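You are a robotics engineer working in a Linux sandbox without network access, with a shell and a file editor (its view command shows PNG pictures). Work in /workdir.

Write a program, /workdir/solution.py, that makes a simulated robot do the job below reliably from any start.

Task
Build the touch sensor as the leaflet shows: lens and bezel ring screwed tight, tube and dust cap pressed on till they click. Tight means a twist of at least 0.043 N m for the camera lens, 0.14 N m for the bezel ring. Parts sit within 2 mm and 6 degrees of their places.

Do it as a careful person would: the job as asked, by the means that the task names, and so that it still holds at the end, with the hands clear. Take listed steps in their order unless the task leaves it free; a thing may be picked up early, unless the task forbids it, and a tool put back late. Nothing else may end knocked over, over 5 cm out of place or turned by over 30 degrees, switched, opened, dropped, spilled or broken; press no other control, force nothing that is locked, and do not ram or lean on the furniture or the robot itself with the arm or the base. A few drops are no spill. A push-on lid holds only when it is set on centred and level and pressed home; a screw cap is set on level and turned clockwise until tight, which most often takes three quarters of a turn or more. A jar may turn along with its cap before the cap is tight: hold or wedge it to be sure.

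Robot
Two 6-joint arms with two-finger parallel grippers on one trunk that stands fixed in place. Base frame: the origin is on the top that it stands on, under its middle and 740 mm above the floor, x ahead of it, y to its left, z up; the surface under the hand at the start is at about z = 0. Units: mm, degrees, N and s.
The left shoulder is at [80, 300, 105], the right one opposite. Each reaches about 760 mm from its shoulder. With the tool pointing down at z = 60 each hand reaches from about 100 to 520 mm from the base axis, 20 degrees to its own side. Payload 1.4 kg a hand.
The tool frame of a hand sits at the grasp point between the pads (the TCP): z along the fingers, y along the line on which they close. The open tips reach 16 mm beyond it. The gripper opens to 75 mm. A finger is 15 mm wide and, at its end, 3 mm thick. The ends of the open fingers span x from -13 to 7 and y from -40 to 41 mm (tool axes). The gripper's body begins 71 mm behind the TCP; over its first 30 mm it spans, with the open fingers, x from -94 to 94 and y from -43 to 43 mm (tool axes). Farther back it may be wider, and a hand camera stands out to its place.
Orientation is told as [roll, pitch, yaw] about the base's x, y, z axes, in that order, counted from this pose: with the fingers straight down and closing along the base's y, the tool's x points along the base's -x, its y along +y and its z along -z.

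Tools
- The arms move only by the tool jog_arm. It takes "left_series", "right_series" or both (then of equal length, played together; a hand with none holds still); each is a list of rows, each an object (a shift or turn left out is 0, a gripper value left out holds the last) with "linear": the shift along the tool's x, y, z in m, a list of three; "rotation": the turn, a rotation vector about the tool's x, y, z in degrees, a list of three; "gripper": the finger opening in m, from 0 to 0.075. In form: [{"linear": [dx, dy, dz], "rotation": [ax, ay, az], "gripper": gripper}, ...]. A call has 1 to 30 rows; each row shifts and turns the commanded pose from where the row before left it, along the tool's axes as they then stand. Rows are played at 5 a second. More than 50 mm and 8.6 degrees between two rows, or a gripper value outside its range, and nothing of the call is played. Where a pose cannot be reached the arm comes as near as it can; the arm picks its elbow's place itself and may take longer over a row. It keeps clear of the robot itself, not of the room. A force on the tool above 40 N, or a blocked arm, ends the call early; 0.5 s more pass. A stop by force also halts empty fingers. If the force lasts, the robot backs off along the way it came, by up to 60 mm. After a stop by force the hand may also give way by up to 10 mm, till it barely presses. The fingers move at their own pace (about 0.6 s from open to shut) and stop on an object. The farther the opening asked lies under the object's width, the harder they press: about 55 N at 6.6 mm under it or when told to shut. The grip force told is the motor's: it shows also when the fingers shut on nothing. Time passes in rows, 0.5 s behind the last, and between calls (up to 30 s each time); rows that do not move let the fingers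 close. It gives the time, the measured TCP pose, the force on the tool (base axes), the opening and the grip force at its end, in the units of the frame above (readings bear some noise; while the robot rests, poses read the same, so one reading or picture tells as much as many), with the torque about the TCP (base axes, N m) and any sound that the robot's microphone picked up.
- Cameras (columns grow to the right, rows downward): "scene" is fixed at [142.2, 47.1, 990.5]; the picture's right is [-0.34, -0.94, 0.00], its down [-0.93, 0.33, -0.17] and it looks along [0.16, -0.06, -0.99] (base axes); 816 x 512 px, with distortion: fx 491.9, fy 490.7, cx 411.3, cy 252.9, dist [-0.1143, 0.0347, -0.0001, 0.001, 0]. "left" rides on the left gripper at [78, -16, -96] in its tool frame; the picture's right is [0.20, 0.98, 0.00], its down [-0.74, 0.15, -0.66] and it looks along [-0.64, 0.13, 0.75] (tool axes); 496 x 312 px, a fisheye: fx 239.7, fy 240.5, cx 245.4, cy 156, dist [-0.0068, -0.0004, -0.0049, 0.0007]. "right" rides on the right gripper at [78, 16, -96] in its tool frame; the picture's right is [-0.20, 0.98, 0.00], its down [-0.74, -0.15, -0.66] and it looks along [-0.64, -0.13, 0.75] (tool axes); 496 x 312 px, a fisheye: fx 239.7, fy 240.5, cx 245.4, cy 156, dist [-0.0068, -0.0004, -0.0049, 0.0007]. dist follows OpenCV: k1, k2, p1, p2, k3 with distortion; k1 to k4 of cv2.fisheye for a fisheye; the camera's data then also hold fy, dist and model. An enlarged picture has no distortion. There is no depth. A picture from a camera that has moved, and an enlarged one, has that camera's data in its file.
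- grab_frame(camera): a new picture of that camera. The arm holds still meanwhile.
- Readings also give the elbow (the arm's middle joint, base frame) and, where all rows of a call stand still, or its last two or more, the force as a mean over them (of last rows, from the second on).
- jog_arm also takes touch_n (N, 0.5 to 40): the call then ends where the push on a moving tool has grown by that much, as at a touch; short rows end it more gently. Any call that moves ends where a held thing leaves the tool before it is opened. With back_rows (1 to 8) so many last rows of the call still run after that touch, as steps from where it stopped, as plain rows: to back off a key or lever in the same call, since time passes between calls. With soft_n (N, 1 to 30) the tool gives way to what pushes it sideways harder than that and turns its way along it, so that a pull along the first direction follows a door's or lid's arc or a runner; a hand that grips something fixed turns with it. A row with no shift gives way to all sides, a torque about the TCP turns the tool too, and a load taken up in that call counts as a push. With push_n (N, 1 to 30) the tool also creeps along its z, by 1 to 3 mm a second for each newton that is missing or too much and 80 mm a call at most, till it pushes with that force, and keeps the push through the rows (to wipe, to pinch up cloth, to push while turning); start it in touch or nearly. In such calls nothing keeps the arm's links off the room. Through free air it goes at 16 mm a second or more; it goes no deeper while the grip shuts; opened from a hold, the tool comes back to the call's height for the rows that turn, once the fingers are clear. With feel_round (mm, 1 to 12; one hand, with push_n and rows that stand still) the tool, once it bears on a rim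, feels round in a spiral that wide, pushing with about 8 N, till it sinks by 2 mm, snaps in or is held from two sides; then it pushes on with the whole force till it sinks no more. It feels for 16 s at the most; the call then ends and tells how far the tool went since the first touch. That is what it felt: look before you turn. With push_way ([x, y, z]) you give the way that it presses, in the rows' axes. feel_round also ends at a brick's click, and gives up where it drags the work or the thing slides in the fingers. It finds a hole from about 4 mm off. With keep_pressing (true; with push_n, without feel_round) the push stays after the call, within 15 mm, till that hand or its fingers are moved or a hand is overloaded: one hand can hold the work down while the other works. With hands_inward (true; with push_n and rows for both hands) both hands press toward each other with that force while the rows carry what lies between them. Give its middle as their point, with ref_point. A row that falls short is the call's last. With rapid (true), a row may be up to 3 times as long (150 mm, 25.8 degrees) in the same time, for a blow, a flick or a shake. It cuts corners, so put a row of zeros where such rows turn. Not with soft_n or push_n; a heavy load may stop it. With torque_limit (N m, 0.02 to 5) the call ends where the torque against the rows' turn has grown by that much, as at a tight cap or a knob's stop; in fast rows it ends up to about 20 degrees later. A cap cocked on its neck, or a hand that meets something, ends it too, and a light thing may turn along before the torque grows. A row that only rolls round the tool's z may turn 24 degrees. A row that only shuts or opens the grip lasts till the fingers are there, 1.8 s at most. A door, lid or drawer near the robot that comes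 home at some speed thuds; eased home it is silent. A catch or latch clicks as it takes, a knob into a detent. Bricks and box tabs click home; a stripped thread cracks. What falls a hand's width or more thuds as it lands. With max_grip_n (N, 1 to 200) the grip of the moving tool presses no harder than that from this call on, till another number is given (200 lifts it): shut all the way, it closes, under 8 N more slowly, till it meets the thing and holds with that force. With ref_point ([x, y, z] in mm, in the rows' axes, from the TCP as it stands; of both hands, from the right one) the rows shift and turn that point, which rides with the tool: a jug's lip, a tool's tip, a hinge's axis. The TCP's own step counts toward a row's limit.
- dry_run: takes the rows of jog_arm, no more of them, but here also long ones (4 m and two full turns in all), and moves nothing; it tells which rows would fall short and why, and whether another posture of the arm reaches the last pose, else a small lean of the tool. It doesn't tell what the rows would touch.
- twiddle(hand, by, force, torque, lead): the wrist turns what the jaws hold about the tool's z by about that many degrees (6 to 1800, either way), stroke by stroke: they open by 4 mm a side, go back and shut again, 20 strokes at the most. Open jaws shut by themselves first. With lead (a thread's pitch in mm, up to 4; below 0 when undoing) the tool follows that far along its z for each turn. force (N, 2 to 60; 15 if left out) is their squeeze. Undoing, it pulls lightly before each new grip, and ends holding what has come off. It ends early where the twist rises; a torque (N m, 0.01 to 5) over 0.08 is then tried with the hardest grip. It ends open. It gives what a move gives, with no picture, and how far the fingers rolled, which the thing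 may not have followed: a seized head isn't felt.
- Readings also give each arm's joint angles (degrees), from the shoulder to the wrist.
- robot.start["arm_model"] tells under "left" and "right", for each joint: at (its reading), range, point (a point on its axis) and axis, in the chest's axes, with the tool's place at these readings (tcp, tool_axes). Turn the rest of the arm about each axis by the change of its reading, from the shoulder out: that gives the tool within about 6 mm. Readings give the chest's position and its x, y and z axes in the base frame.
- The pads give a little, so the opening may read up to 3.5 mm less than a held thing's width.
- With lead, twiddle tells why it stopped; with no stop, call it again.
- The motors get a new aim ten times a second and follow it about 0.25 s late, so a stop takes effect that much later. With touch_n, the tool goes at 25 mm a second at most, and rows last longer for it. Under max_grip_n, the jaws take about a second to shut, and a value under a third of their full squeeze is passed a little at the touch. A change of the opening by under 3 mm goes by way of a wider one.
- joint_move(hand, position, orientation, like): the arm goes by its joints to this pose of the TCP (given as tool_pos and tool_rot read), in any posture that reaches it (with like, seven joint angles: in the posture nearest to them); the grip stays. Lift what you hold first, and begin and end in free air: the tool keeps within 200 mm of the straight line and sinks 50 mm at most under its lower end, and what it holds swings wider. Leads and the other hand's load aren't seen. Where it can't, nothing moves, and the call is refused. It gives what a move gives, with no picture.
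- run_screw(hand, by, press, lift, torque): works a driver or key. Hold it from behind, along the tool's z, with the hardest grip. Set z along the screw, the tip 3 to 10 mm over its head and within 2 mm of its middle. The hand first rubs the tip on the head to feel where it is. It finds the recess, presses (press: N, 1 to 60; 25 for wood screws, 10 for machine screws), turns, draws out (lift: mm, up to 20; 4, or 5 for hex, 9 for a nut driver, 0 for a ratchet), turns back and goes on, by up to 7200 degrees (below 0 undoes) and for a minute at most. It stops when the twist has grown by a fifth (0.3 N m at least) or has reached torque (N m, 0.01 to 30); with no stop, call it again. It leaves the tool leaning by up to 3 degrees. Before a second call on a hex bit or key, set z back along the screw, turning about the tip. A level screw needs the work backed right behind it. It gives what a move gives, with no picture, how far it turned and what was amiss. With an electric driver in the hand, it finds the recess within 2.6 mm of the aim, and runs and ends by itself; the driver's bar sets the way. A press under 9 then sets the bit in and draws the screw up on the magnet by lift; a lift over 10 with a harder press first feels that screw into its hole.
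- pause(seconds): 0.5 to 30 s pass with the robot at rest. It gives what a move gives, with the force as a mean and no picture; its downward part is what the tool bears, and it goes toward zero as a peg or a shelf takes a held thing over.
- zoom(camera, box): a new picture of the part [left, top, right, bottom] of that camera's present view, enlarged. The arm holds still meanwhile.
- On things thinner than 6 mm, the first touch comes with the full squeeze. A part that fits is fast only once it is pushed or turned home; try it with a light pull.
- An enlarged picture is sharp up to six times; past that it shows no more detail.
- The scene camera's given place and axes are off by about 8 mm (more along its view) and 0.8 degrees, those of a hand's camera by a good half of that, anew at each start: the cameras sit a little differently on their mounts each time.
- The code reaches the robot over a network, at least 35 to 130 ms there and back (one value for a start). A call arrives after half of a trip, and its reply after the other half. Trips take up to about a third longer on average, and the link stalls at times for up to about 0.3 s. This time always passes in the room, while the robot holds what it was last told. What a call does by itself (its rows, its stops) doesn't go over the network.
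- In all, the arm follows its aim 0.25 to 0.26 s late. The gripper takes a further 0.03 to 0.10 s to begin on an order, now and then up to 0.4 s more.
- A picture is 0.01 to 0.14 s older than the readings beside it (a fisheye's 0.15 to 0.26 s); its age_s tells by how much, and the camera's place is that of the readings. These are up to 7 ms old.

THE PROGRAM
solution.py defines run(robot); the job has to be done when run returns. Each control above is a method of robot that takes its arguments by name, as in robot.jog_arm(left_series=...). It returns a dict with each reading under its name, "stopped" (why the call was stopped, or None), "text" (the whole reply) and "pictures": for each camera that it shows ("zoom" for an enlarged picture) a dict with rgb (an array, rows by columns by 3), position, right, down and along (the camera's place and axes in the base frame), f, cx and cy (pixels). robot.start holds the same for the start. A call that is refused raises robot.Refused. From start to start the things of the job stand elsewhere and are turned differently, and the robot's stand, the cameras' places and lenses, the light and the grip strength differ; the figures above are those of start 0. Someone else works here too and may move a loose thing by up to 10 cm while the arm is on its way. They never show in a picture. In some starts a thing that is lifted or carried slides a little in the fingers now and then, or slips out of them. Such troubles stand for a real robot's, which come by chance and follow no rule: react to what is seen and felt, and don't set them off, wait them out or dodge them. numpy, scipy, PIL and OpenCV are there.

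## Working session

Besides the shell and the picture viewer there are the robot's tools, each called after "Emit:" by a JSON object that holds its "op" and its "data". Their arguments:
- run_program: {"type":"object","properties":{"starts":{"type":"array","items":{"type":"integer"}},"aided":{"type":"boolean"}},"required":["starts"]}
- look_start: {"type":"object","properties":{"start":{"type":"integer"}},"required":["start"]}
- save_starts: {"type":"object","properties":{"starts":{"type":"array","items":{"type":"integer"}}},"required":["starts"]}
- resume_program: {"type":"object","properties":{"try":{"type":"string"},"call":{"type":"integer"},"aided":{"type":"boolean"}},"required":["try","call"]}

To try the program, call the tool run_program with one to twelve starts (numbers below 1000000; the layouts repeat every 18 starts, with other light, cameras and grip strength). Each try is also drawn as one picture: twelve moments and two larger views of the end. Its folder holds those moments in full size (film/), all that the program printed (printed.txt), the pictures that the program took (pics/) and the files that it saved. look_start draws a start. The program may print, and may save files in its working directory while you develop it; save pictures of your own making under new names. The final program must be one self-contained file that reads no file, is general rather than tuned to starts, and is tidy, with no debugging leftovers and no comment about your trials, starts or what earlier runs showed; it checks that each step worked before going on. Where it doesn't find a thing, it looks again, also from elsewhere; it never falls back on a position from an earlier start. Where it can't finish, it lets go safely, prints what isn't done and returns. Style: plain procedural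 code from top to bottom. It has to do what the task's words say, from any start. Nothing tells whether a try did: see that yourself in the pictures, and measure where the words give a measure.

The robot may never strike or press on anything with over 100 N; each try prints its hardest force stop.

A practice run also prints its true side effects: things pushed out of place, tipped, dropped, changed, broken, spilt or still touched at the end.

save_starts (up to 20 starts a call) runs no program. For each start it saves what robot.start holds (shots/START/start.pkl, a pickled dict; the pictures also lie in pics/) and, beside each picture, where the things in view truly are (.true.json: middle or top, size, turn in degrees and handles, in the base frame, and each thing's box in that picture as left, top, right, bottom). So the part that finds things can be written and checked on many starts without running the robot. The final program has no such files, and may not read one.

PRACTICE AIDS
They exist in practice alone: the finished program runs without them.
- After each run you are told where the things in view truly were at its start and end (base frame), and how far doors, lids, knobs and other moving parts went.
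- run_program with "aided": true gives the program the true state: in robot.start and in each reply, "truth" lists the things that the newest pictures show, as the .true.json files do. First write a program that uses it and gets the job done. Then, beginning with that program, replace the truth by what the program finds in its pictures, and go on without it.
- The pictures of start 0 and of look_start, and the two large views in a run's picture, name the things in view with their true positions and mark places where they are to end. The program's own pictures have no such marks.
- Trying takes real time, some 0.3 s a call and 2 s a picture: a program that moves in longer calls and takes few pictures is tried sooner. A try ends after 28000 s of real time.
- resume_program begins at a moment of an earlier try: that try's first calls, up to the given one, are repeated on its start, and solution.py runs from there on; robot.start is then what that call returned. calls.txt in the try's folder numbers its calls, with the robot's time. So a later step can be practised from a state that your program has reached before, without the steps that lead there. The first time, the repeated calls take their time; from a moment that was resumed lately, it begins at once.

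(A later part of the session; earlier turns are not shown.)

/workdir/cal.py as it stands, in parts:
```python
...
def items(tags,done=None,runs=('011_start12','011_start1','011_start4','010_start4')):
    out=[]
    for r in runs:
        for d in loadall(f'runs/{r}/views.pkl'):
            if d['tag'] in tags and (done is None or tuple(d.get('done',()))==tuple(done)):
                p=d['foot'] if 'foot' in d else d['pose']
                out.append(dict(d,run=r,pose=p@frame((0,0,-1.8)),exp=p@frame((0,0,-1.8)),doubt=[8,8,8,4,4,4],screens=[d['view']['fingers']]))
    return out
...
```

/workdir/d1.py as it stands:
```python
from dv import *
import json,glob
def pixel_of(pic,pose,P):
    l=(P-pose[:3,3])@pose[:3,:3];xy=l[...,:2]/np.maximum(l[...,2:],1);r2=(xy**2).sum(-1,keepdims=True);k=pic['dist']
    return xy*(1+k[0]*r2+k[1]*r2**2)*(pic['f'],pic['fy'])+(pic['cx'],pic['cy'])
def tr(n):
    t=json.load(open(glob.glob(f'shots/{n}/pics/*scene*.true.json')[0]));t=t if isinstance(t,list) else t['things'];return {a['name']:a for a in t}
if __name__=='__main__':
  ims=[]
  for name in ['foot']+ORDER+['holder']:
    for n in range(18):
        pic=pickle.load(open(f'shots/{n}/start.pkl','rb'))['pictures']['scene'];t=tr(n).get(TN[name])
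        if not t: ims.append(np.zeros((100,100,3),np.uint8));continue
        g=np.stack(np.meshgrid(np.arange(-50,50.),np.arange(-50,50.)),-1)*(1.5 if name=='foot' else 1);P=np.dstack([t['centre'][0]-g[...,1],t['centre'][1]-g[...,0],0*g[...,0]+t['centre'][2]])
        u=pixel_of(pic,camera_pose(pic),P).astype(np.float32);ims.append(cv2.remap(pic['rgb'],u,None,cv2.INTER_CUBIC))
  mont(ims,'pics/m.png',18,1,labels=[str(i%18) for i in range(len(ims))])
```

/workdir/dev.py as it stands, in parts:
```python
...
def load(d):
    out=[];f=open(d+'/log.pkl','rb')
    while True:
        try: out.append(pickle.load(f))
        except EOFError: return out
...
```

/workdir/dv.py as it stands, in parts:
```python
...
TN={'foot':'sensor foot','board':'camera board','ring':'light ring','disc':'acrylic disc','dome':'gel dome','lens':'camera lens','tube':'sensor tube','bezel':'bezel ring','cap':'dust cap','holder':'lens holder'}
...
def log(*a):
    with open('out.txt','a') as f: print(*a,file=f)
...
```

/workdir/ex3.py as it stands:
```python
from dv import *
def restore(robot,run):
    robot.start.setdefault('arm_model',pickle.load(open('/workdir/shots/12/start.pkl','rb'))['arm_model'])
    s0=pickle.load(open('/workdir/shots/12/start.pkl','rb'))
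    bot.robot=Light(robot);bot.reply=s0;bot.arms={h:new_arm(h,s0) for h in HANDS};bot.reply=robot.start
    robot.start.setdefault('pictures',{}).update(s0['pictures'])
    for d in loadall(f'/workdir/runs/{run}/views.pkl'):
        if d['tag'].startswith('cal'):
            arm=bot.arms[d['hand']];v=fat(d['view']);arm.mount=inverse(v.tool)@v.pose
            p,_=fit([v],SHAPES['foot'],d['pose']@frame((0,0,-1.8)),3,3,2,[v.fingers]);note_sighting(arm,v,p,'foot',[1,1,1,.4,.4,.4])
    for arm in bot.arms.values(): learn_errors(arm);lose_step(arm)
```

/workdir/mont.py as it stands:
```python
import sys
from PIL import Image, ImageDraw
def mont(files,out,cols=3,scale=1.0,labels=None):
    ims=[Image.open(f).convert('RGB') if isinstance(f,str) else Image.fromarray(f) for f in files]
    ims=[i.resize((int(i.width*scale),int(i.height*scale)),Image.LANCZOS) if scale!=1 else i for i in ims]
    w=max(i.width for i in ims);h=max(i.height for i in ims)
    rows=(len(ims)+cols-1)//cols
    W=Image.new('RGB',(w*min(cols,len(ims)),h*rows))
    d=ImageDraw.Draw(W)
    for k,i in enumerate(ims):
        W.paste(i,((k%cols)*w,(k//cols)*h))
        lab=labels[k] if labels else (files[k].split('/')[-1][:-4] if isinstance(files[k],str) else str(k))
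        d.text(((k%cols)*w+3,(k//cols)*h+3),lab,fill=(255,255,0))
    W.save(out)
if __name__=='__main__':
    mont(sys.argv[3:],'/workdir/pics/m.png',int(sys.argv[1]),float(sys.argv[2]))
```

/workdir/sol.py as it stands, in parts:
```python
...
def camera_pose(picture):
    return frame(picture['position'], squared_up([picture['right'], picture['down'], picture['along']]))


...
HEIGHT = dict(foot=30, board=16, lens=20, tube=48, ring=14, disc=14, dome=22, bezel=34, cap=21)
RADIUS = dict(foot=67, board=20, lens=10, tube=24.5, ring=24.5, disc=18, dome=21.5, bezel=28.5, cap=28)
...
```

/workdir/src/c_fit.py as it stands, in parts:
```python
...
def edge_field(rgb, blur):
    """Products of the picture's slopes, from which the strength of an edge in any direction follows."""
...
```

View /workdir/pics/m.png

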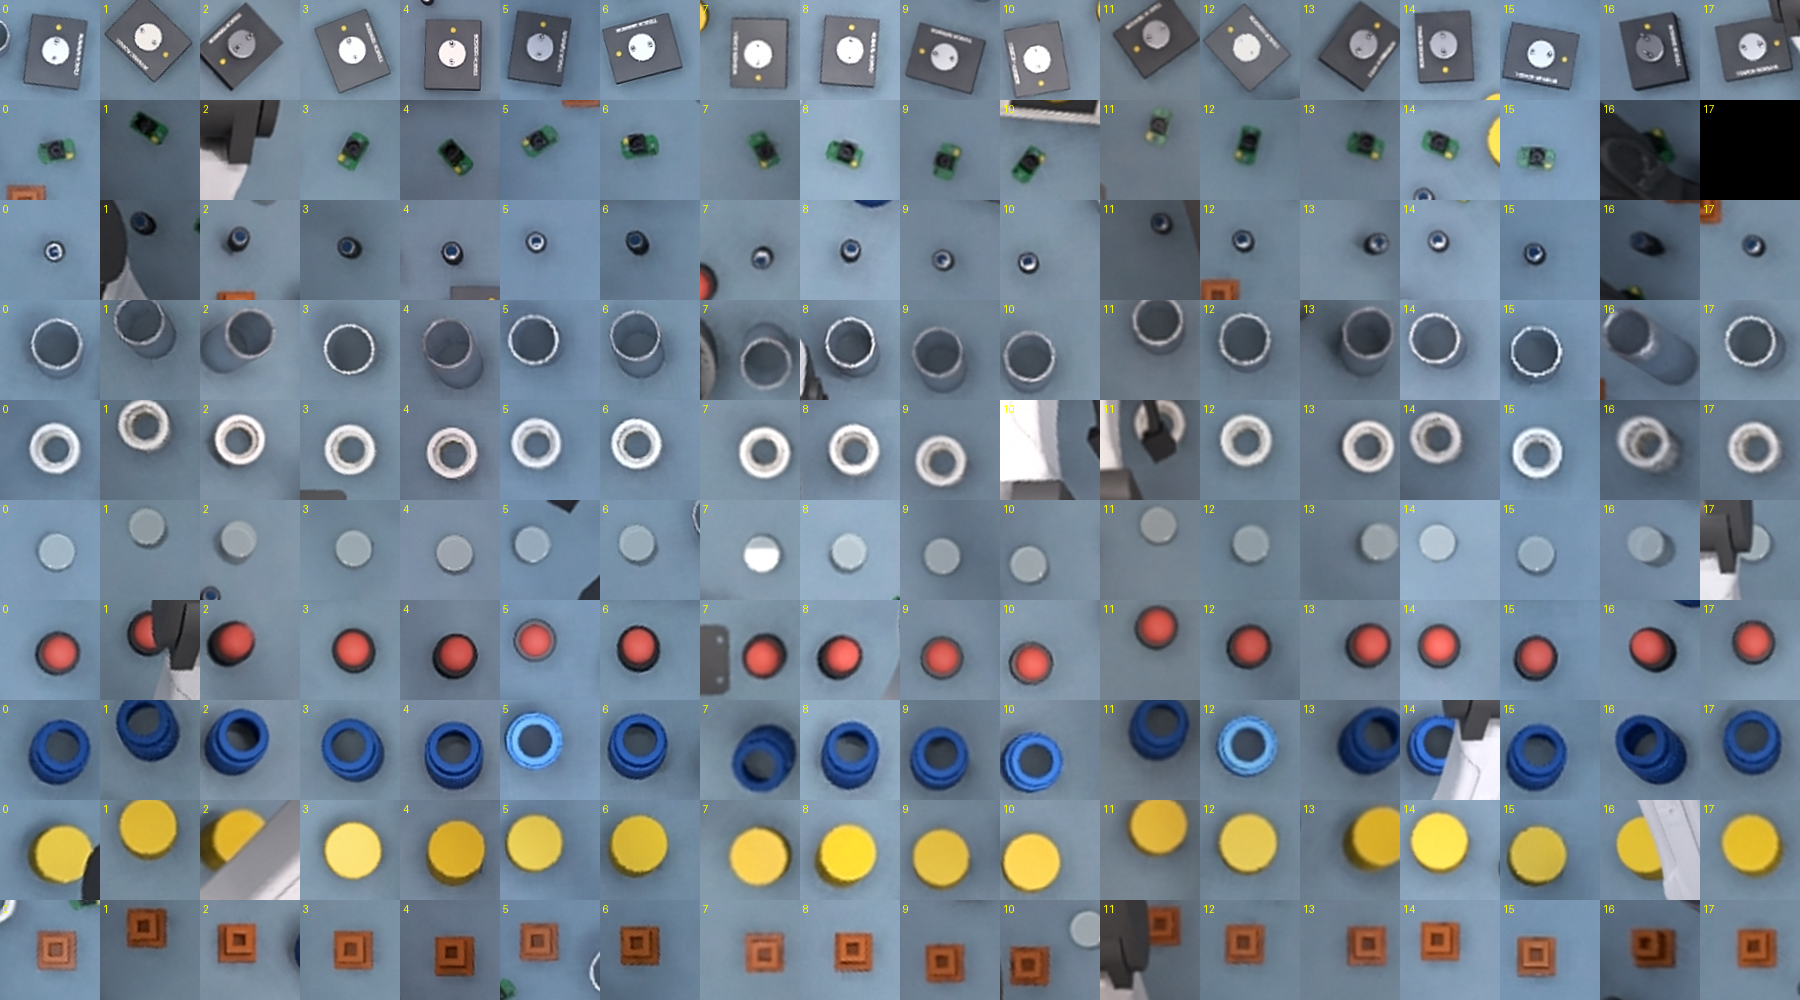

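Emit:
{"op": "save_starts", "data": {"starts": [18,19,20,21,22,23,24,25,26,27,28,29,30,31,32,33,34,35,36,37]}}

```text
shots/18: start.pkl, pics/000_scene.true.json, pics/000_right.true.json, pics/000_left.true.json
shots/19: start.pkl, pics/000_scene.true.json, pics/000_right.true.json, pics/000_left.true.json
shots/20: start.pkl, pics/000_scene.true.json, pics/000_right.true.json, pics/000_left.true.json
shots/21: start.pkl, pics/000_scene.true.json, pics/000_right.true.json, pics/000_left.true.json
shots/22: start.pkl, pics/000_scene.true.json, pics/000_right.true.json, pics/000_left.true.json
shots/23: start.pkl, pics/000_scene.true.json, pics/000_right.true.json, pics/000_left.true.json
shots/24: start.pkl, pics/000_scene.true.json, pics/000_right.true.json, pics/000_left.true.json
shots/25: start.pkl, pics/000_scene.true.json, pics/000_right.true.json, pics/000_left.true.json
shots/26: start.pkl, pics/000_scene.true.json, pics/000_right.true.json, pics/000_left.true.json
shots/27: start.pkl, pics/000_scene.true.json, pics/000_right.true.json, pics/000_left.true.json
shots/28: start.pkl, pics/000_scene.true.json, pics/000_right.true.json, pics/000_left.true.json
shots/29: start.pkl, pics/000_scene.true.json, pics/000_right.true.json, pics/000_left.true.json
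shots/30: start.pkl, pics/000_scene.true.json, pics/000_right.true.json, pics/000_left.true.json
shots/31: start.pkl, pics/000_scene.true.json, pics/000_right.true.json, pics/000_left.true.json
shots/32: start.pkl, pics/000_scene.true.json, pics/000_right.true.json, pics/000_left.true.json
shots/33: start.pkl, pics/000_scene.true.json, pics/000_right.true.json, pics/000_left.true.json
shots/34: start.pkl, pics/000_scene.true.json, pics/000_right.true.json, pics/000_left.true.json
shots/35: start.pkl, pics/000_scene.true.json, pics/000_right.true.json, pics/000_left.true.json
shots/36: start.pkl, pics/000_scene.true.json, pics/000_right.true.json, pics/000_left.true.json
shots/37: start.pkl, pics/000_scene.true.json, pics/000_right.true.json, pics/000_left.true.json
```

Emit:
{"op": "save_starts", "data": {"starts": [38,39,40,41,42,43,44,45,46,47,48,49,50,51,52,53,54,55,56,57]}}

```text
shots/38: start.pkl, pics/000_scene.true.json, pics/000_right.true.json, pics/000_left.true.json
shots/39: start.pkl, pics/000_scene.true.json, pics/000_right.true.json, pics/000_left.true.json
shots/40: start.pkl, pics/000_scene.true.json, pics/000_right.true.json, pics/000_left.true.json
shots/41: start.pkl, pics/000_scene.true.json, pics/000_right.true.json, pics/000_left.true.json
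shots/42: start.pkl, pics/000_scene.true.json, pics/000_right.true.json, pics/000_left.true.json
shots/43: start.pkl, pics/000_scene.true.json, pics/000_right.true.json, pics/000_left.true.json
shots/44: start.pkl, pics/000_scene.true.json, pics/000_right.true.json, pics/000_left.true.json
shots/45: start.pkl, pics/000_scene.true.json, pics/000_right.true.json, pics/000_left.true.json
shots/46: start.pkl, pics/000_scene.true.json, pics/000_right.true.json, pics/000_left.true.json
shots/47: start.pkl, pics/000_scene.true.json, pics/000_right.true.json, pics/000_left.true.json
shots/48: start.pkl, pics/000_scene.true.json, pics/000_right.true.json, pics/000_left.true.json
shots/49: start.pkl, pics/000_scene.true.json, pics/000_right.true.json, pics/000_left.true.json
shots/50: start.pkl, pics/000_scene.true.json, pics/000_right.true.json, pics/000_left.true.json
shots/51: start.pkl, pics/000_scene.true.json, pics/000_right.true.json, pics/000_left.true.json
shots/52: start.pkl, pics/000_scene.true.json, pics/000_right.true.json, pics/000_left.true.json
shots/53: start.pkl, pics/000_scene.true.json, pics/000_right.true.json, pics/000_left.true.json
shots/54: start.pkl, pics/000_scene.true.json, pics/000_right.true.json, pics/000_left.true.json
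shots/55: start.pkl, pics/000_scene.true.json, pics/000_right.true.json, pics/000_left.true.json
shots/56: start.pkl, pics/000_scene.true.json, pics/000_right.true.json, pics/000_left.true.json
shots/57: start.pkl, pics/000_scene.true.json, pics/000_right.true.json, pics/000_left.true.json
```

```bash
cd /workdir; grep -rn "dry_run" runs/*/calls.txt | head -3; grep -rln "dry_run" runs/*/solution.py; cat dev.py; cat build.py
```

```text
runs/003_start0/calls.txt:53:53 46.5 s dry_run
runs/007_start0/calls.txt:144:144 125.7 s dry_run
runs/007_start3/calls.txt:144:144 123.0 s dry_run
runs/003_start0/solution.py
runs/007_start0/solution.py
runs/007_start3/solution.py
import pickle, numpy as np, time
from kin import *
class Rec:
    def __init__(s,robot):
        s.r=robot; s.start=robot.start; s.Refused=robot.Refused; s.log=[]; s.note=None
        s.f=open('log.pkl','wb'); pickle.dump(('start',{},robot.start,None),s.f)
    def __getattr__(s,n):
        def call(**k):
            r=getattr(s.r,n)(**k)
            pickle.dump((n,k,r,s.note),s.f); s.f.flush()
            return r
        return call
def load(d):
    out=[];f=open(d+'/log.pkl','rb')
    while True:
        try: out.append(pickle.load(f))
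        except EOFError: return out
S={}
def init(robot):
    S['r']=robot;S['last']=robot.start
    for h in ('left','right'): S[h]=dict(m=chain(robot.start,h))
def meas(h):
    r=S['last'];return np.array(r[h+'_tool_pos']),rpy2R(r[h+'_tool_rot'])
def jm(h,p,rpy):
    S[h]['cmd']=(np.array(p,float),rpy2R(rpy)); S['r'].note=(h,S[h]['cmd'])
    S['last']=S['r'].joint_move(hand=h,position=[float(x) for x in p],orientation=[float(x) for x in rpy])
def move(h,p,R,step=30,grip=None,extra=0,**k):
    p0,R0=S[h]['cmd'];p=np.array(p,float)
    w=rotv(R0.T@R);n=int(max(1,np.ceil(np.linalg.norm(p-p0)/step),np.ceil(np.degrees(np.linalg.norm(w))/8)))
    rows=[]
    for i in range(n):
        Ri=R0@rotm(w*i/n)
        rows.append({'linear':(Ri.T@(p-p0)/n/1000).tolist(),'rotation':(np.degrees(w)/n).tolist()})
        if grip is not None: rows[-1]['gripper']=grip/1000
    rows+=[{'linear':[0,0,0]}]*extra
    S[h]['cmd']=(p,R);S['r'].note=(h,(p,R))
    for i in range(0,len(rows),30):
        S['last']=S['r'].jog_arm(**{h+'_series':rows[i:i+30]},**k)
        if S['last']['stopped']: print('STOPPED',S['last']['stopped']);break
    return S['last']
def truth(name,r=None):
    for t in (r or S['r'].start)['truth']:
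        if t['name']==name: return t
def show(h,tag=''):
    r=S['last'];print(tag,r['t'],r[h+'_tool_pos'],r[h+'_tool_rot'],'F',r[h+'_wrist_force'],'T',r[h+'_torque'],'w',r[h+'_grip_width'],r[h+'_gripper_force'],r['stopped'],[l for l in r['text'].split('\n') if not l.startswith(('left','right','chest','t:'))])
def radial(h,p):
    b=S[h]['m']['pt'][0];return np.degrees(np.arctan2(p[1]-b[1],p[0]-b[0]))
def zoomat(h,u,v,half):
    return S['r'].zoom(camera=h,box=[int(u-half),int(v-half),int(u+half),int(v+half)])
def campose(h):
    pm,Rm=meas(h);sg=1 if h=='left' else -1
    C=Rm@np.array([[.2*sg,.98,0],[-.74,.15*sg,-.66],[-.64,.13*sg,.75]]).T
    return pm+Rm@np.array([78,-16*sg,-96]),C
def zoomto(h,c,rad):
    cam,C=campose(h);x=C.T@(np.array(c)-cam);th=np.arccos(x[2]/np.linalg.norm(x));uv=np.array([245.4,156])+240*th*x[:2]/np.linalg.norm(x[:2])
    half=min(240*rad/np.linalg.norm(x),uv[1],312-uv[1])
    return zoomat(h,uv[0],uv[1],half)['pictures']['zoom']
def grip(h,w,rows=1,**k):
    S['r'].note=(h,S[h]['cmd'])
    S['last']=S['r'].jog_arm(**{h+'_series':[{'gripper':w/1000}]*rows},**k)
def moveq(h,q,**k):
    return move(h,*fk(S[h]['m'],q),**k)
def cmdq(h): return ik(S[h]['m'],*S[h]['cmd'])[0]
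import glob,sys
s=''.join(open(f).read() for f in sorted(glob.glob('/workdir/src/[a-z]_*.py')))
open('/workdir/sol.py','w').write(s.rstrip('\n')+'\n')
```

```bash
cd /workdir; python3 - <<'E'
from dev import load
for d in ('runs/003_start0','runs/007_start0'):
  for n,k,r,_ in load(d):
    if n=='dry_run': print(d,str(k)[:200]);print({a:(str(b)[:600]) for a,b in r.items() if a not in('pictures','truth')})
import glob
seen=set()
for d in sorted(glob.glob('runs/0*')):
  try: L=load(d)
  except Exception as e: continue
  for n,k,r,_ in L:
    s=r.get('stopped')
    keys=[a for a in r if not a.startswith(('left_','right_','chest')) and a not in('t','text','pictures','truth','stopped','arm_model') and 'allow a turn' not in a]
    import re
    for x in ([('stopped',s)] if s else [])+[(a,r[a]) for a in keys]:
        sig=re.sub(r'[-\d.]+','#',str(x))[:70].replace('left','H').replace('right','H')
        if sig not in seen: seen.add(sig);print(d[5:],n,str(x)[:330])
E
```

```text
Traceback (most recent call last):
  File "<stdin>", line 3, in <module>
  File "/workdir/dev.py", line 14, in load
    out=[];f=open(d+'/log.pkl','rb')
             ~~~~^^^^^^^^^^^^^^^^^^^
FileNotFoundError: [Errno 2] No such file or directory: 'runs/003_start0/log.pkl'
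```

```bash
cd /workdir; grep -n -A3 "dry_run" runs/003_start0/solution.py runs/007_start0/solution.py | cut -c1-250 | head -20; grep -n -i "would\|dry\|short" runs/003_start0/printed.txt runs/007_start0/printed.txt | cut -c1-700 | head; python3 - <<'E'
from dev import load
import glob,re
seen=set()
for d in sorted(glob.glob('runs/0*')):
  try: L=load(d)
  except Exception as e: continue
  for n,k,r,_ in L:
    s=r.get('stopped')
    keys=[a for a in r if not a.startswith(('left_','right_','chest')) and a not in('t','text','pictures','truth','stopped','arm_model') and 'allow a turn' not in a]
    for x in ([('stopped',s)] if s else [])+[(a,r[a]) for a in keys]+([('text',r['text'])] if n=='dry_run' else []):
        sig=re.sub(r'[-\d.]+','#',str(x))[:70].replace('left','H').replace('right','H')
        if sig not in seen: seen.add(sig);print(d[5:],n,str(x)[:420])
E
```

```text
runs/003_start0/solution.py:16:    r=robot.dry_run(left_series=[{'linear':[0,-0.3,0]},{'linear':[0,-0.3,0]}]); print(r)
runs/003_start0/solution.py-17-    r=robot.joint_move(hand='left',position=[300,150,120],orientation=[0,0,-30]); show('jm',r); print(r['text'])
runs/003_start0/solution.py-18-    r=robot.grab_frame(camera='left'); print(r['text'], {k:v for k,v in r['pictures']['left'].items() if k!='rgb'}, time.time()-t0)
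runs/003_start0/solution.py-19-    r=robot.zoom(camera='left',box=[150,60,350,200]); print(r['text'], {k:(v if k!='rgb' else v.shape) for k,v in r['pictures']['zoom'].items()}, time.time()-t0)
--
runs/007_start0/solution.py:14:    print(robot.dry_run(left_series=[{'linear':[0,0,0.001]}]))
runs/003_start0/printed.txt:97:{'stopped': None, 'text': 'left hand would fall short: row 2 (row 2: joint 4 at its end (1 is at the shoulder); short by 290.0 mm and 0.0 degrees; no clear posture reaches the last pose from here)', 'left hand would fall short': 'row 2 (row 2: joint 4 at its end (1 is at the shoulder); short by 290.0 mm and 0.0 degrees; no clear posture reaches the last pose from here)', 'truth': [{'name': 'sensor foot', 'centre': [358.0, -3.0, 15.0], 'size': [104.0, 84.0, 30.0], 'yaw': -7.0, 'tilt': 0, 'foot_top_z': [0.0, 30.0]}, {'name': 'camera board', 'centre': [309.0, 174.0, 8.0], 'size': [36.0, 20.0, 16.0], 'yaw': -80.0, 'tilt': 0, 'foot_top_z': [0.0, 16.0]}, {'name': 'li
004_start0 grab_frame ('taken', '')
004_start0 zoom ('3.53 times; it has an f, cx and cy of its own', '')
004_start0 jog_arm ('left hand out of reach, approached as far as the arm can', "row 3 (row 3: the arm would meet the robot's body; short by 7.0 mm and 6.0 degrees)")
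004_start0 jog_arm ('left hand out of reach, approached as far as the arm can', 'row 4 (row 4: joint 4 at its end (1 is at the shoulder); short by 10.0 mm and 1.0 degrees)')
004_start0 jog_arm ('right hand out of reach, approached as far as the arm can', "row 4 (row 4: the arm would meet the robot's body; short by 7.0 mm and 5.0 degrees)")
004_start0 jog_arm ('right hand out of reach, approached as far as the arm can', 'row 6 (row 6: joint 4 at its end (1 is at the shoulder); short by 18.0 mm and 0.0 degrees)')
005_start0 jog_arm ('stopped', "stopped in row 9 (left hand): the force on the tool changed by as much as was asked; the commanded pose now lies on the row's line, as far along as the tool got")
005_start0 jog_arm ('stopped in row 9 (left hand)', "the force on the tool changed by as much as was asked; the commanded pose now lies on the row's line, as far along as the tool got")
007_start0 dry_run ('every row is in reach', '')
007_start0 dry_run ('text', 'every row is in reach')
009_start12 jog_arm ('the right forearm leant on something, up to 4 N', '')
009_start12 jog_arm ('stopped', 'stopped in row 9 (right hand): the arm was blocked (forearm on the other arm); the commanded pose is now the measured one')
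009_start12 jog_arm ('stops so far', 1)
009_start12 jog_arm ('stopped in row 9 (right hand)', 'the arm was blocked (forearm on the other arm); the commanded pose is now the measured one')
009_start6 jog_arm ('stopped', 'stopped in row 21 (left hand): the held thing left the tool; the commanded pose is now the measured one')
009_start6 jog_arm ('stopped in row 21 (left hand)', 'the held thing left the tool; the commanded pose is now the measured one')
009_start8 jog_arm ('stopped', 'stopped in row 30 (right hand): the held thing left the tool; the commanded pose is now the measured one')
009_start8 jog_arm ('stopped in row 30 (right hand)', 'the held thing left the tool; the commanded pose is now the measured one')
010_start4 twiddle ('stopped', 'the grip shut on nothing')
010_start4 twiddle ('fingers rolled', 100.0)
010_start4 twiddle ('strokes', 2)
010_start4 twiddle ('stopped', 'the jaws are shut, and hold nothing')
010_start4 jog_arm ('heard', 'snap')
011_start1 jog_arm ('the left tool went since the first touch', [0.5, 0.0, 0.0])
011_start1 jog_arm ('stopped', 'stopped in row 3 (left hand): it sank and bears again, or is held from two sides; the commanded pose is now the measured one')
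011_start1 jog_arm ('stopped in row 3 (left hand)', 'it sank and bears again, or is held from two sides; the commanded pose is now the measured one')
011_start1 twiddle ('stopped', 'the twist at the wrist rose to the torque asked for')
011_start12 jog_arm ('stopped', 'stopped in row 3 (right hand): it sank and bears again, or is held from two sides; the commanded pose is now the measured one')
011_start12 jog_arm ('stopped in row 3 (right hand)', 'it sank and bears again, or is held from two sides; the commanded pose is now the measured one')
```

```bash
cd /workdir; cat > src/e_find.py <<'E'

# ---------------------------------------------------------------- spotting things in a wide picture

CELL = 2.0
TABLE = np.stack(np.meshgrid(np.arange(-220, 620, CELL), np.arange(-680, 680, CELL), indexing='ij'), -1)
# Seen from above: the height of a thing's face, its rim's radius, its colour and the band of radii that shows it.
FACES = dict(foot=(12, None, 'grey', 30, 39), board=(4, None, 'green', 7, 16), lens=(16, 10, 'dark', 0, 10),
             tube=(48, 23.5, 'dim', 0, 20), ring=(13, 24.5, 'white', 17, 23), disc=(13, 18, 'pale', 0, 15),
             dome=(14, None, 'red', 0, 12), bezel=(30, None, 'blue', 19, 27), cap=(21, 28, 'yellow', 0, 25))


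def wide_pixels(picture, pose, points):
    """Where points appear in a picture that is not enlarged."""
    local = (points - pose[:3, 3]) @ pose[:3, :3]
    aside = np.linalg.norm(local[..., :2], axis=-1, keepdims=True) + 1e-9
    angle, (k1, k2) = np.arctan2(aside, local[..., 2:]), picture['dist'][:2]
    spread = angle if picture['model'] == 'fisheye' else np.tan(np.minimum(angle, 1.2))
    spread = spread * (1 + k1 * spread ** 2 + k2 * spread ** 4)
    return local[..., :2] / aside * spread * (picture['f'], picture['fy']) + (picture['cx'], picture['cy'])


def table_pixels(picture, pose, height):
    points = np.dstack([TABLE, np.full(TABLE.shape[:2], height)])
    return wide_pixels(picture, pose, points).astype(np.float32)


def from_above(image, pixels):
    return cv2.remap(image, pixels, None, cv2.INTER_LINEAR, borderMode=cv2.BORDER_REPLICATE)


def within(image, pixels):
    return (pixels.min(-1) > 0) & (pixels[..., 0] < image.shape[1] - 1) & (pixels[..., 1] < image.shape[0] - 1)


def rising(value, low, high):
    return np.clip((value - low) / (high - low), 0, 1)


def tints(rgb):
    """Lightness, warmth and greenness, as logarithms."""
    red, green, blue = np.moveaxis(np.log(rgb.astype(np.float32) + 10), -1, 0)
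    return np.stack([(red + green + blue) / 3, red - blue, green - (red + blue) / 2], -1)


def colour_shares(picture, pose):
    """How far each pixel has each of the colours, taking the mat as the measure of the light."""
    tint, pixels = tints(cv2.GaussianBlur(picture['rgb'], (0, 0), 0.7)), table_pixels(picture, pose, 0)
    table = from_above(tint, pixels)[within(tint, pixels) & (np.linalg.norm(TABLE - pose[:2, 3], axis=-1) < 3 * pose[2, 3])]
    mat = np.median(table[np.abs(table[:, 1] - np.percentile(table[:, 1], 12)) < 0.06], axis=0)
    light, warm, green = np.moveaxis(tint - mat, -1, 0)
    plain = rising(np.abs(green), 0.2, 0.12) * rising(warm, 0.65, 0.5)
    is_mat = rising(np.abs(warm), 0.17, 0.11) * rising(np.abs(green), 0.1, 0.06) * rising(light, -0.9, -0.7)
    weight = cv2.blur(is_mat, (51, 51))
    light = light - cv2.blur(is_mat * light, (51, 51)) / (weight + 0.02)
    return dict(mat=is_mat * rising(np.abs(light), 0.45, 0.25),
                grey=plain * rising(warm, 0.08, 0.16) * rising(light, 0.4, 0.25),
                white=plain * rising(light, 0.15, 0.35), dark=plain * rising(light, -0.1, -0.45),
                dim=plain * rising(light, 0.05, -0.1) * rising(warm, -0.3, -0.2),
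                pale=plain * rising(warm, 0.02, 0.09) * rising(light, -0.03, 0.06),
                green=rising(green, 0.08, 0.22) * rising(warm, 0.9, 0.6),
                yellow=rising(green, 0.1, 0.25) * rising(warm, 0.6, 0.9),
                red=rising(green, -0.22, -0.32) * rising(warm, 0.6, 0.9), blue=rising(warm, -0.15, -0.35))


def band_mean(image, inner, outer, weight=lambda angle: 1):
    steps = np.arange(-int(outer / CELL) - 1, int(outer / CELL) + 2) * CELL
    x, y = np.meshgrid(steps, steps)
    band = rising(np.hypot(x, y) - inner, -CELL, 0) * rising(outer - np.hypot(x, y), -CELL, 0)
    return cv2.filter2D(image, -1, band * weight(np.arctan2(y, x)) / band.sum())


def rim_share(rgb, radius):
    """How far a circle round each cell runs along edges."""
    field = edge_field(rgb, 0.8)
    field *= 1 / (field[..., :1] + field[..., 2:] + 0.03 ** 2)
    across = (lambda a: np.cos(2 * a), lambda a: np.sin(2 * a))
    return np.maximum(0, band_mean(field[..., 0] - field[..., 2], radius - 0.5, radius + 0.5, across[0])
                      + band_mean(field[..., 1].copy(), radius - 0.5, radius + 0.5, across[1]))


def likely_places(picture, pose, colours, name, count):
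    """The best few places for a thing, by its colour, its rim and the mat round it, each with its merit."""
    height, rim, colour, inner, outer = FACES[name]
    pixels = table_pixels(picture, pose, height)
    merit = band_mean(from_above(colours[colour], pixels), inner, outer) * within(picture['rgb'], pixels)
    merit *= 0.15 + band_mean(from_above(colours['mat'], pixels), RADIUS[name] + 6, RADIUS[name] + 16)
    if rim:
        merit *= 0.2 + rim_share(from_above(picture['rgb'], pixels), rim)
    places = []
    for _ in range(count):
        cell = np.unravel_index(merit.argmax(), merit.shape)
        places.append((np.r_[TABLE[cell], 0], merit[cell]))
        merit[np.linalg.norm(TABLE - TABLE[cell], axis=-1) < RADIUS[name] + 10] = 0
    return places
E
git mv -k src/e_look.py src/f_look.py 2>/dev/null || mv src/e_look.py src/f_look.py; python3 build.py
cat > d2.py <<'E'
from dv import *
from d1 import tr
import json
res={};t0=time.time()
for n in range(58):
    pic=pickle.load(open(f'shots/{n}/start.pkl','rb'))['pictures']['scene'];T=tr(n);pose=camera_pose(pic)
    col=colour_shares(pic,pose);row=[]
    for name in FACES:
        t=T.get(TN[name])
        if not t: continue
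        b=t['box'];c=np.array([b[0]+b[2],b[1]+b[3]])/2
        pl=likely_places(pic,pose,col,name,4)
        hit=[i for i,(p,m) in enumerate(pl) if np.linalg.norm(wide_pixels(pic,pose,p+(0,0,HEIGHT[name]/2))-c)<(9 if name=='foot' else 5)]
        k=hit[0] if hit else 9;other=max(m for i,(p,m) in enumerate(pl) if i!=k)
        res.setdefault(name,[]).append((n,k,pl[k][1] if hit else 0,other))
for name,r in res.items():
    r=np.array(r);g=r[r[:,1]==0];print(name,'top1',len(g),'/',len(r),'merit',np.percentile(g[:,2],[0,10,50]),'other',np.percentile(r[:,3],[50,90,100]),'miss',[(int(a),int(a)%18,int(b)) for a,b in r[r[:,1]>0][:,:2]])
print((time.time()-t0)/58)
E
python3 d2.py
```

```text
Traceback (most recent call last):
  File "/workdir/d2.py", line 11, in <module>
    b=t['box'];c=np.array([b[0]+b[2],b[1]+b[3]])/2
      ~^^^^^^^
KeyError: 'box'
```

```bash
cd /workdir; sed -i "s/if not t: continue/if not t or 'box' not in t: continue/" d2.py; python3 d2.py
```

```text
foot top1 56 / 58 merit [0.91 1.09 1.12] other [0.81 0.84 0.89] miss [(35, 17, 1), (53, 17, 1)]
board top1 52 / 53 merit [0.1  0.18 0.54] other [0.11 0.16 0.27] miss [(55, 1, 9)]
lens top1 42 / 56 merit [0.51 0.6  0.83] other [0.52 0.58 0.75] miss [(0, 0, 9), (5, 5, 3), (9, 9, 2), (18, 0, 9), (22, 4, 9), (27, 9, 9), (31, 13, 3), (32, 14, 9), (36, 0, 9), (37, 1, 9), (40, 4, 9), (45, 9, 3), (50, 14, 1), (54, 0, 9)]
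tube top1 58 / 58 merit [0.94 0.98 1.02] other [0.49 0.7  0.79] miss []
ring top1 55 / 57 merit [0.38 1.15 1.24] other [0.3  0.34 0.35] miss [(28, 10, 9), (47, 11, 9)]
disc top1 56 / 58 merit [0.79 1.11 1.16] other [0.39 0.42 0.48] miss [(17, 17, 9), (53, 17, 1)]
dome top1 58 / 58 merit [0.59 1.13 1.15] other [0.   0.02 0.03] miss []
bezel top1 58 / 58 merit [0.47 1.04 1.11] other [0.28 0.3  0.31] miss []
cap top1 56 / 58 merit [0.41 1.05 1.3 ] other [0.14 0.16 0.4 ] miss [(2, 2, 9), (56, 2, 1)]
2.0368453058703193
```

```bash
cd /workdir; python3 - <<'E'
import re
s=open('src/e_find.py').read()
s=s.replace("dark=plain * rising(light, -0.1, -0.45)","stark=plain * rising(np.abs(light), 0.05, 0.3)").replace("lens=(16, 10, 'dark', 0, 10)","lens=(16, 10, 'stark', 0, 10)")
s=s.replace("green=rising(green, 0.08, 0.22)","green=rising(green, 0.05, 0.17)")
s=s.replace("merit *= 0.15 + band_mean(from_above(colours['mat'], pixels), RADIUS[name] + 6, RADIUS[name] + 16)","merit *= 0.15 + band_mean(from_above(colours['mat'], pixels), RADIUS[name] + 6, RADIUS[name] + 16) ** 2")
open('src/e_find.py','w').write(s)
E
python3 build.py; python3 d2.py
cat > d3.py <<'E'
from dv import *
ims=[];lab=[]
for n in map(int,sys.argv[2:]):
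    pic=pickle.load(open(f'shots/{n}/start.pkl','rb'))['pictures'][sys.argv[1]];pose=camera_pose(pic);col=colour_shares(pic,pose)
    px=table_pixels(pic,pose,0);top=from_above(pic['rgb'],px)*within(pic['rgb'],px)[...,None];m=from_above(col['mat'],px)*within(pic['rgb'],px)
    ims+=[top[::-1,::-1].copy(),np.dstack([(m*255).astype(np.uint8)[::-1,::-1]]*3)];lab+=[str(n)]*2
mont(ims,'pics/m.png',4,.68,lab)
E
python3 d3.py scene 1 2 7 11 16 17 22 25 29 34
```

```text
foot top1 55 / 58 merit [0.97 1.07 1.12] other [0.67 0.73 0.84] miss [(17, 17, 1), (35, 17, 3), (53, 17, 1)]
board top1 52 / 53 merit [0.13 0.35 0.66] other [0.13 0.18 0.25] miss [(55, 1, 9)]
lens top1 54 / 56 merit [0.57 0.66 0.87] other [0.46 0.6  0.76] miss [(27, 9, 1), (37, 1, 9)]
tube top1 58 / 58 merit [0.9  0.97 1.01] other [0.47 0.65 0.74] miss []
ring top1 55 / 57 merit [0.34 1.15 1.24] other [0.19 0.21 0.26] miss [(28, 10, 9), (47, 11, 9)]
disc top1 56 / 58 merit [0.59 1.11 1.16] other [0.3  0.33 0.35] miss [(17, 17, 2), (53, 17, 1)]
dome top1 58 / 58 merit [0.43 1.12 1.15] other [0.   0.02 0.04] miss []
bezel top1 58 / 58 merit [0.31 0.94 1.09] other [0.22 0.23 0.24] miss []
cap top1 56 / 58 merit [0.27 0.87 1.25] other [0.1  0.12 0.26] miss [(2, 2, 9), (56, 2, 1)]
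1.7493457958616059
```

View /workdir/pics/m.png

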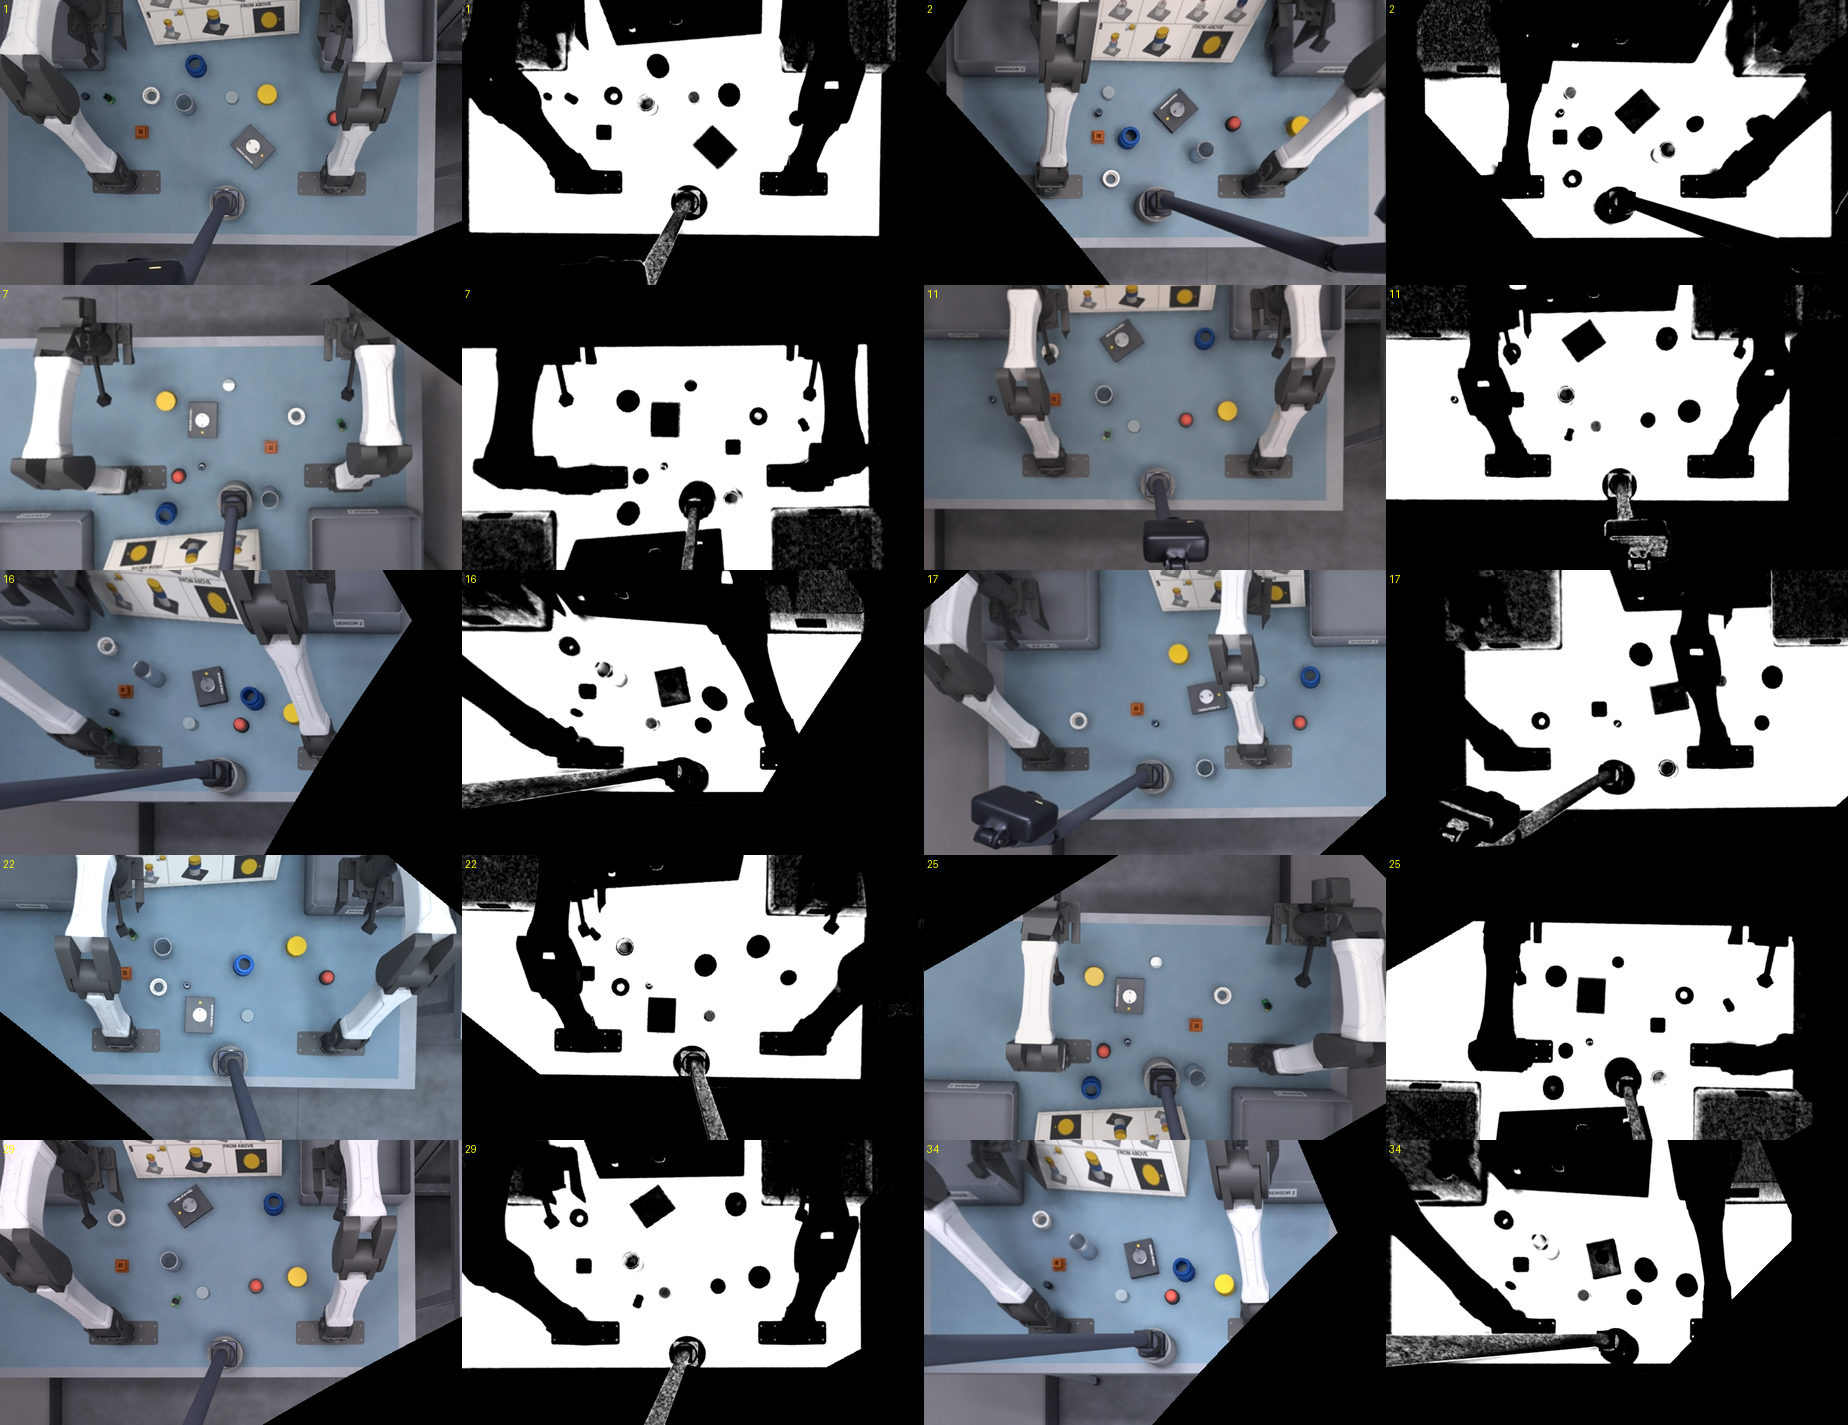

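```bash
cd /workdir; for r in 010_start12 010_start4; do echo "#### $r"; grep -E "^(=====|set|hover|sunk|F |in |DONE)" runs/$r/out.txt | sed -e 's/array//g; s/foot moved.*//' | cut -c1-150 | head -75; done
```

```text
#### 010_start12
===== board right
#### 010_start4
===== board left
settled False
set board rel [-0.67 -3.73 32.74] [0.15 0.47 0.02] ag 0.59 0.57 
settled True
hover [-1.24 -0.8  33.33]
sunk [-1.86 -1.25 32.59] (([ 1., -3.]), [30.0, 46.0], 78.0, 0, 78.0) []
F 2 [-2.32 -0.99 32.24] [0.5, -3.1, 11.1] (([ 1., -3.]), [30.0, 46.0], 78.0, 1, 78.0) []
F 6 [-2.73 -0.6  31.87] [0.4, -1.3, 14.1] (([ 1., -3.]), [30.0, 46.0], 78.0, 1, 78.0) []
in board rel [-0.57 -2.45 32.59] [ 0.07  0.84 -0.09] ag 0.6 0.57 
DONE board (([38., -6.]), [12.0, 28.0], 84.0, 180, 78.0)
===== lens left
settled True
set lens rel [-0.22 -1.67 39.99] [-0.01  0.36 -6.92] ag 0.7 0.39 
settled True
hover [-1.04 -0.4  40.14]
sunk [ 0.19  0.36 34.66] (([1., 1.]), [35.0, 56.0], 72.0, 2, 78.0) []
F 2 [ 0.08  0.42 31.47] [1.0, -1.6, -0.4] (([1., 1.]), [32.0, 53.0], 72.0, 2, 78.0) []
F 6 [-2.94 -0.75 29.42] [0.8, -1.1, 0.6] (([ 2., -1.]), [30.0, 51.0], 72.0, 1, 78.0) []
in lens rel [-2.37 -3.13 29.02] [-0.2   0.38 -6.94] ag 0.7 0.4 
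DONE lens (([144.,  72.]), [-3.0, 23.0], -128.0, 90, 78.0)
===== tube left
settled False
set tube rel [ 1.07 -1.38 22.15] [  1.95  -0.09 -96.6 ] ag 0.46 0.42 
settled False
hover [-0.41 -0.72 22.7 ]
sunk [-0.34 -0.48 22.85] (([ 1., -1.]), [17.0, 69.0], -15.0, 3, 78.0) []
F 2 [-0.39 -0.33 22.77] [0.4, -1.7, 11.3] (([1., 0.]), [17.0, 70.0], -15.0, 4, 78.0) []
F 6 [-0.14 -0.68 22.42] [0.3, -1.0, 13.8] (([1., 0.]), [17.0, 70.0], -15.0, 4, 78.0) []
F 10 [ 1.13  2.2  16.21] [0.1, -0.3, 13.3] (([-2.,  2.]), [11.0, 63.0], -15.0, 3, 78.0) []
F 14 [ 1.09  2.4  16.02] [0.6, -1.7, 16.8] (([-2.,  2.]), [11.0, 63.0], -15.0, 3, 78.0) []
F 18 [-0.67  1.68 13.89] [2.8, 1.4, 18.1] (([-1.,  0.]), [12.0, 60.0], -15.0, 0, 78.0) ['heard: snap']
F 22 [-0.54  2.03 13.61] [1.7, -0.3, 23.2] (([-1.,  0.]), [12.0, 60.0], -15.0, 0, 78.0) []
F 26 [ 1.3   2.84 11.94] [1.4, 0.8, 27.0] (([-1.,  0.]), [12.0, 60.0], -15.0, 0, 78.0) []
F 30 [ 2.03  3.75 10.75] [2.2, 1.2, 29.6] (([-1.,  0.]), [12.0, 60.0], -15.0, 0, 78.0) []
in tube rel [ 2.14  1.71 16.96] [  1.44   1.54 -97.03] ag 0.39 0.35 
DONE tube (([0., 0.]), [12.0, 60.0], -15.0, 0, 78.0)
===== ring left
settled False
set ring rel [ 5.81  3.38 58.28] [  0.44   1.64 138.41] ag 0.18 0.42 
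settled False
hover [ 3.28  1.73 59.14]
sunk [ 7.17  2.41 54.61] (([ 99., 110.]), [0.0, 14.0], -115.0, 0, 78.0) []
F 2 [ 5.39  1.63 50.96] [0.1, -2.2, 0.7] (([ 99., 110.]), [0.0, 14.0], -115.0, 0, 78.0) []
F 6 [ 2.95 -0.21 48.79] [0.9, -1.7, 1.2] (([ 99., 110.]), [0.0, 14.0], -115.0, 0, 78.0) []
in ring rel [ 4.39  2.31 45.13] [ -1.66  -1.51 138.9 ] ag 0.2 0.41 
DONE ring (([96., 97.]), [0.0, 14.0], -115.0, 0, 68.0)
===== disc left
settled True
set disc rel [ 1.69 -1.84 70.98] [   0.06    0.21 -112.07] ag 0.64 0.39 
settled True
hover [-0.68 -0.41 70.75]
sunk [ 0.15  0.38 64.2 ] (([-1.,  4.]), [64.0, 79.0], -44.0, 0, 68.0) []
F 2 [-0.55 -0.13 60.87] [1.0, -1.6, 0.5] (([-1.,  3.]), [61.0, 76.0], -44.0, 1, 68.0) []
F 6 [-2.15 -1.9  57.86] [0.0, -2.3, 0.2] (([0., 1.]), [58.0, 73.0], -44.0, 2, 68.0) []
in disc rel [-0.52 -2.17 58.06] [   0.57    0.53 -111.95] ag 0.69 0.39 
DONE disc (([-3., -2.]), [27.0, 47.0], -51.0, 6, 68.0)
===== dome right
```

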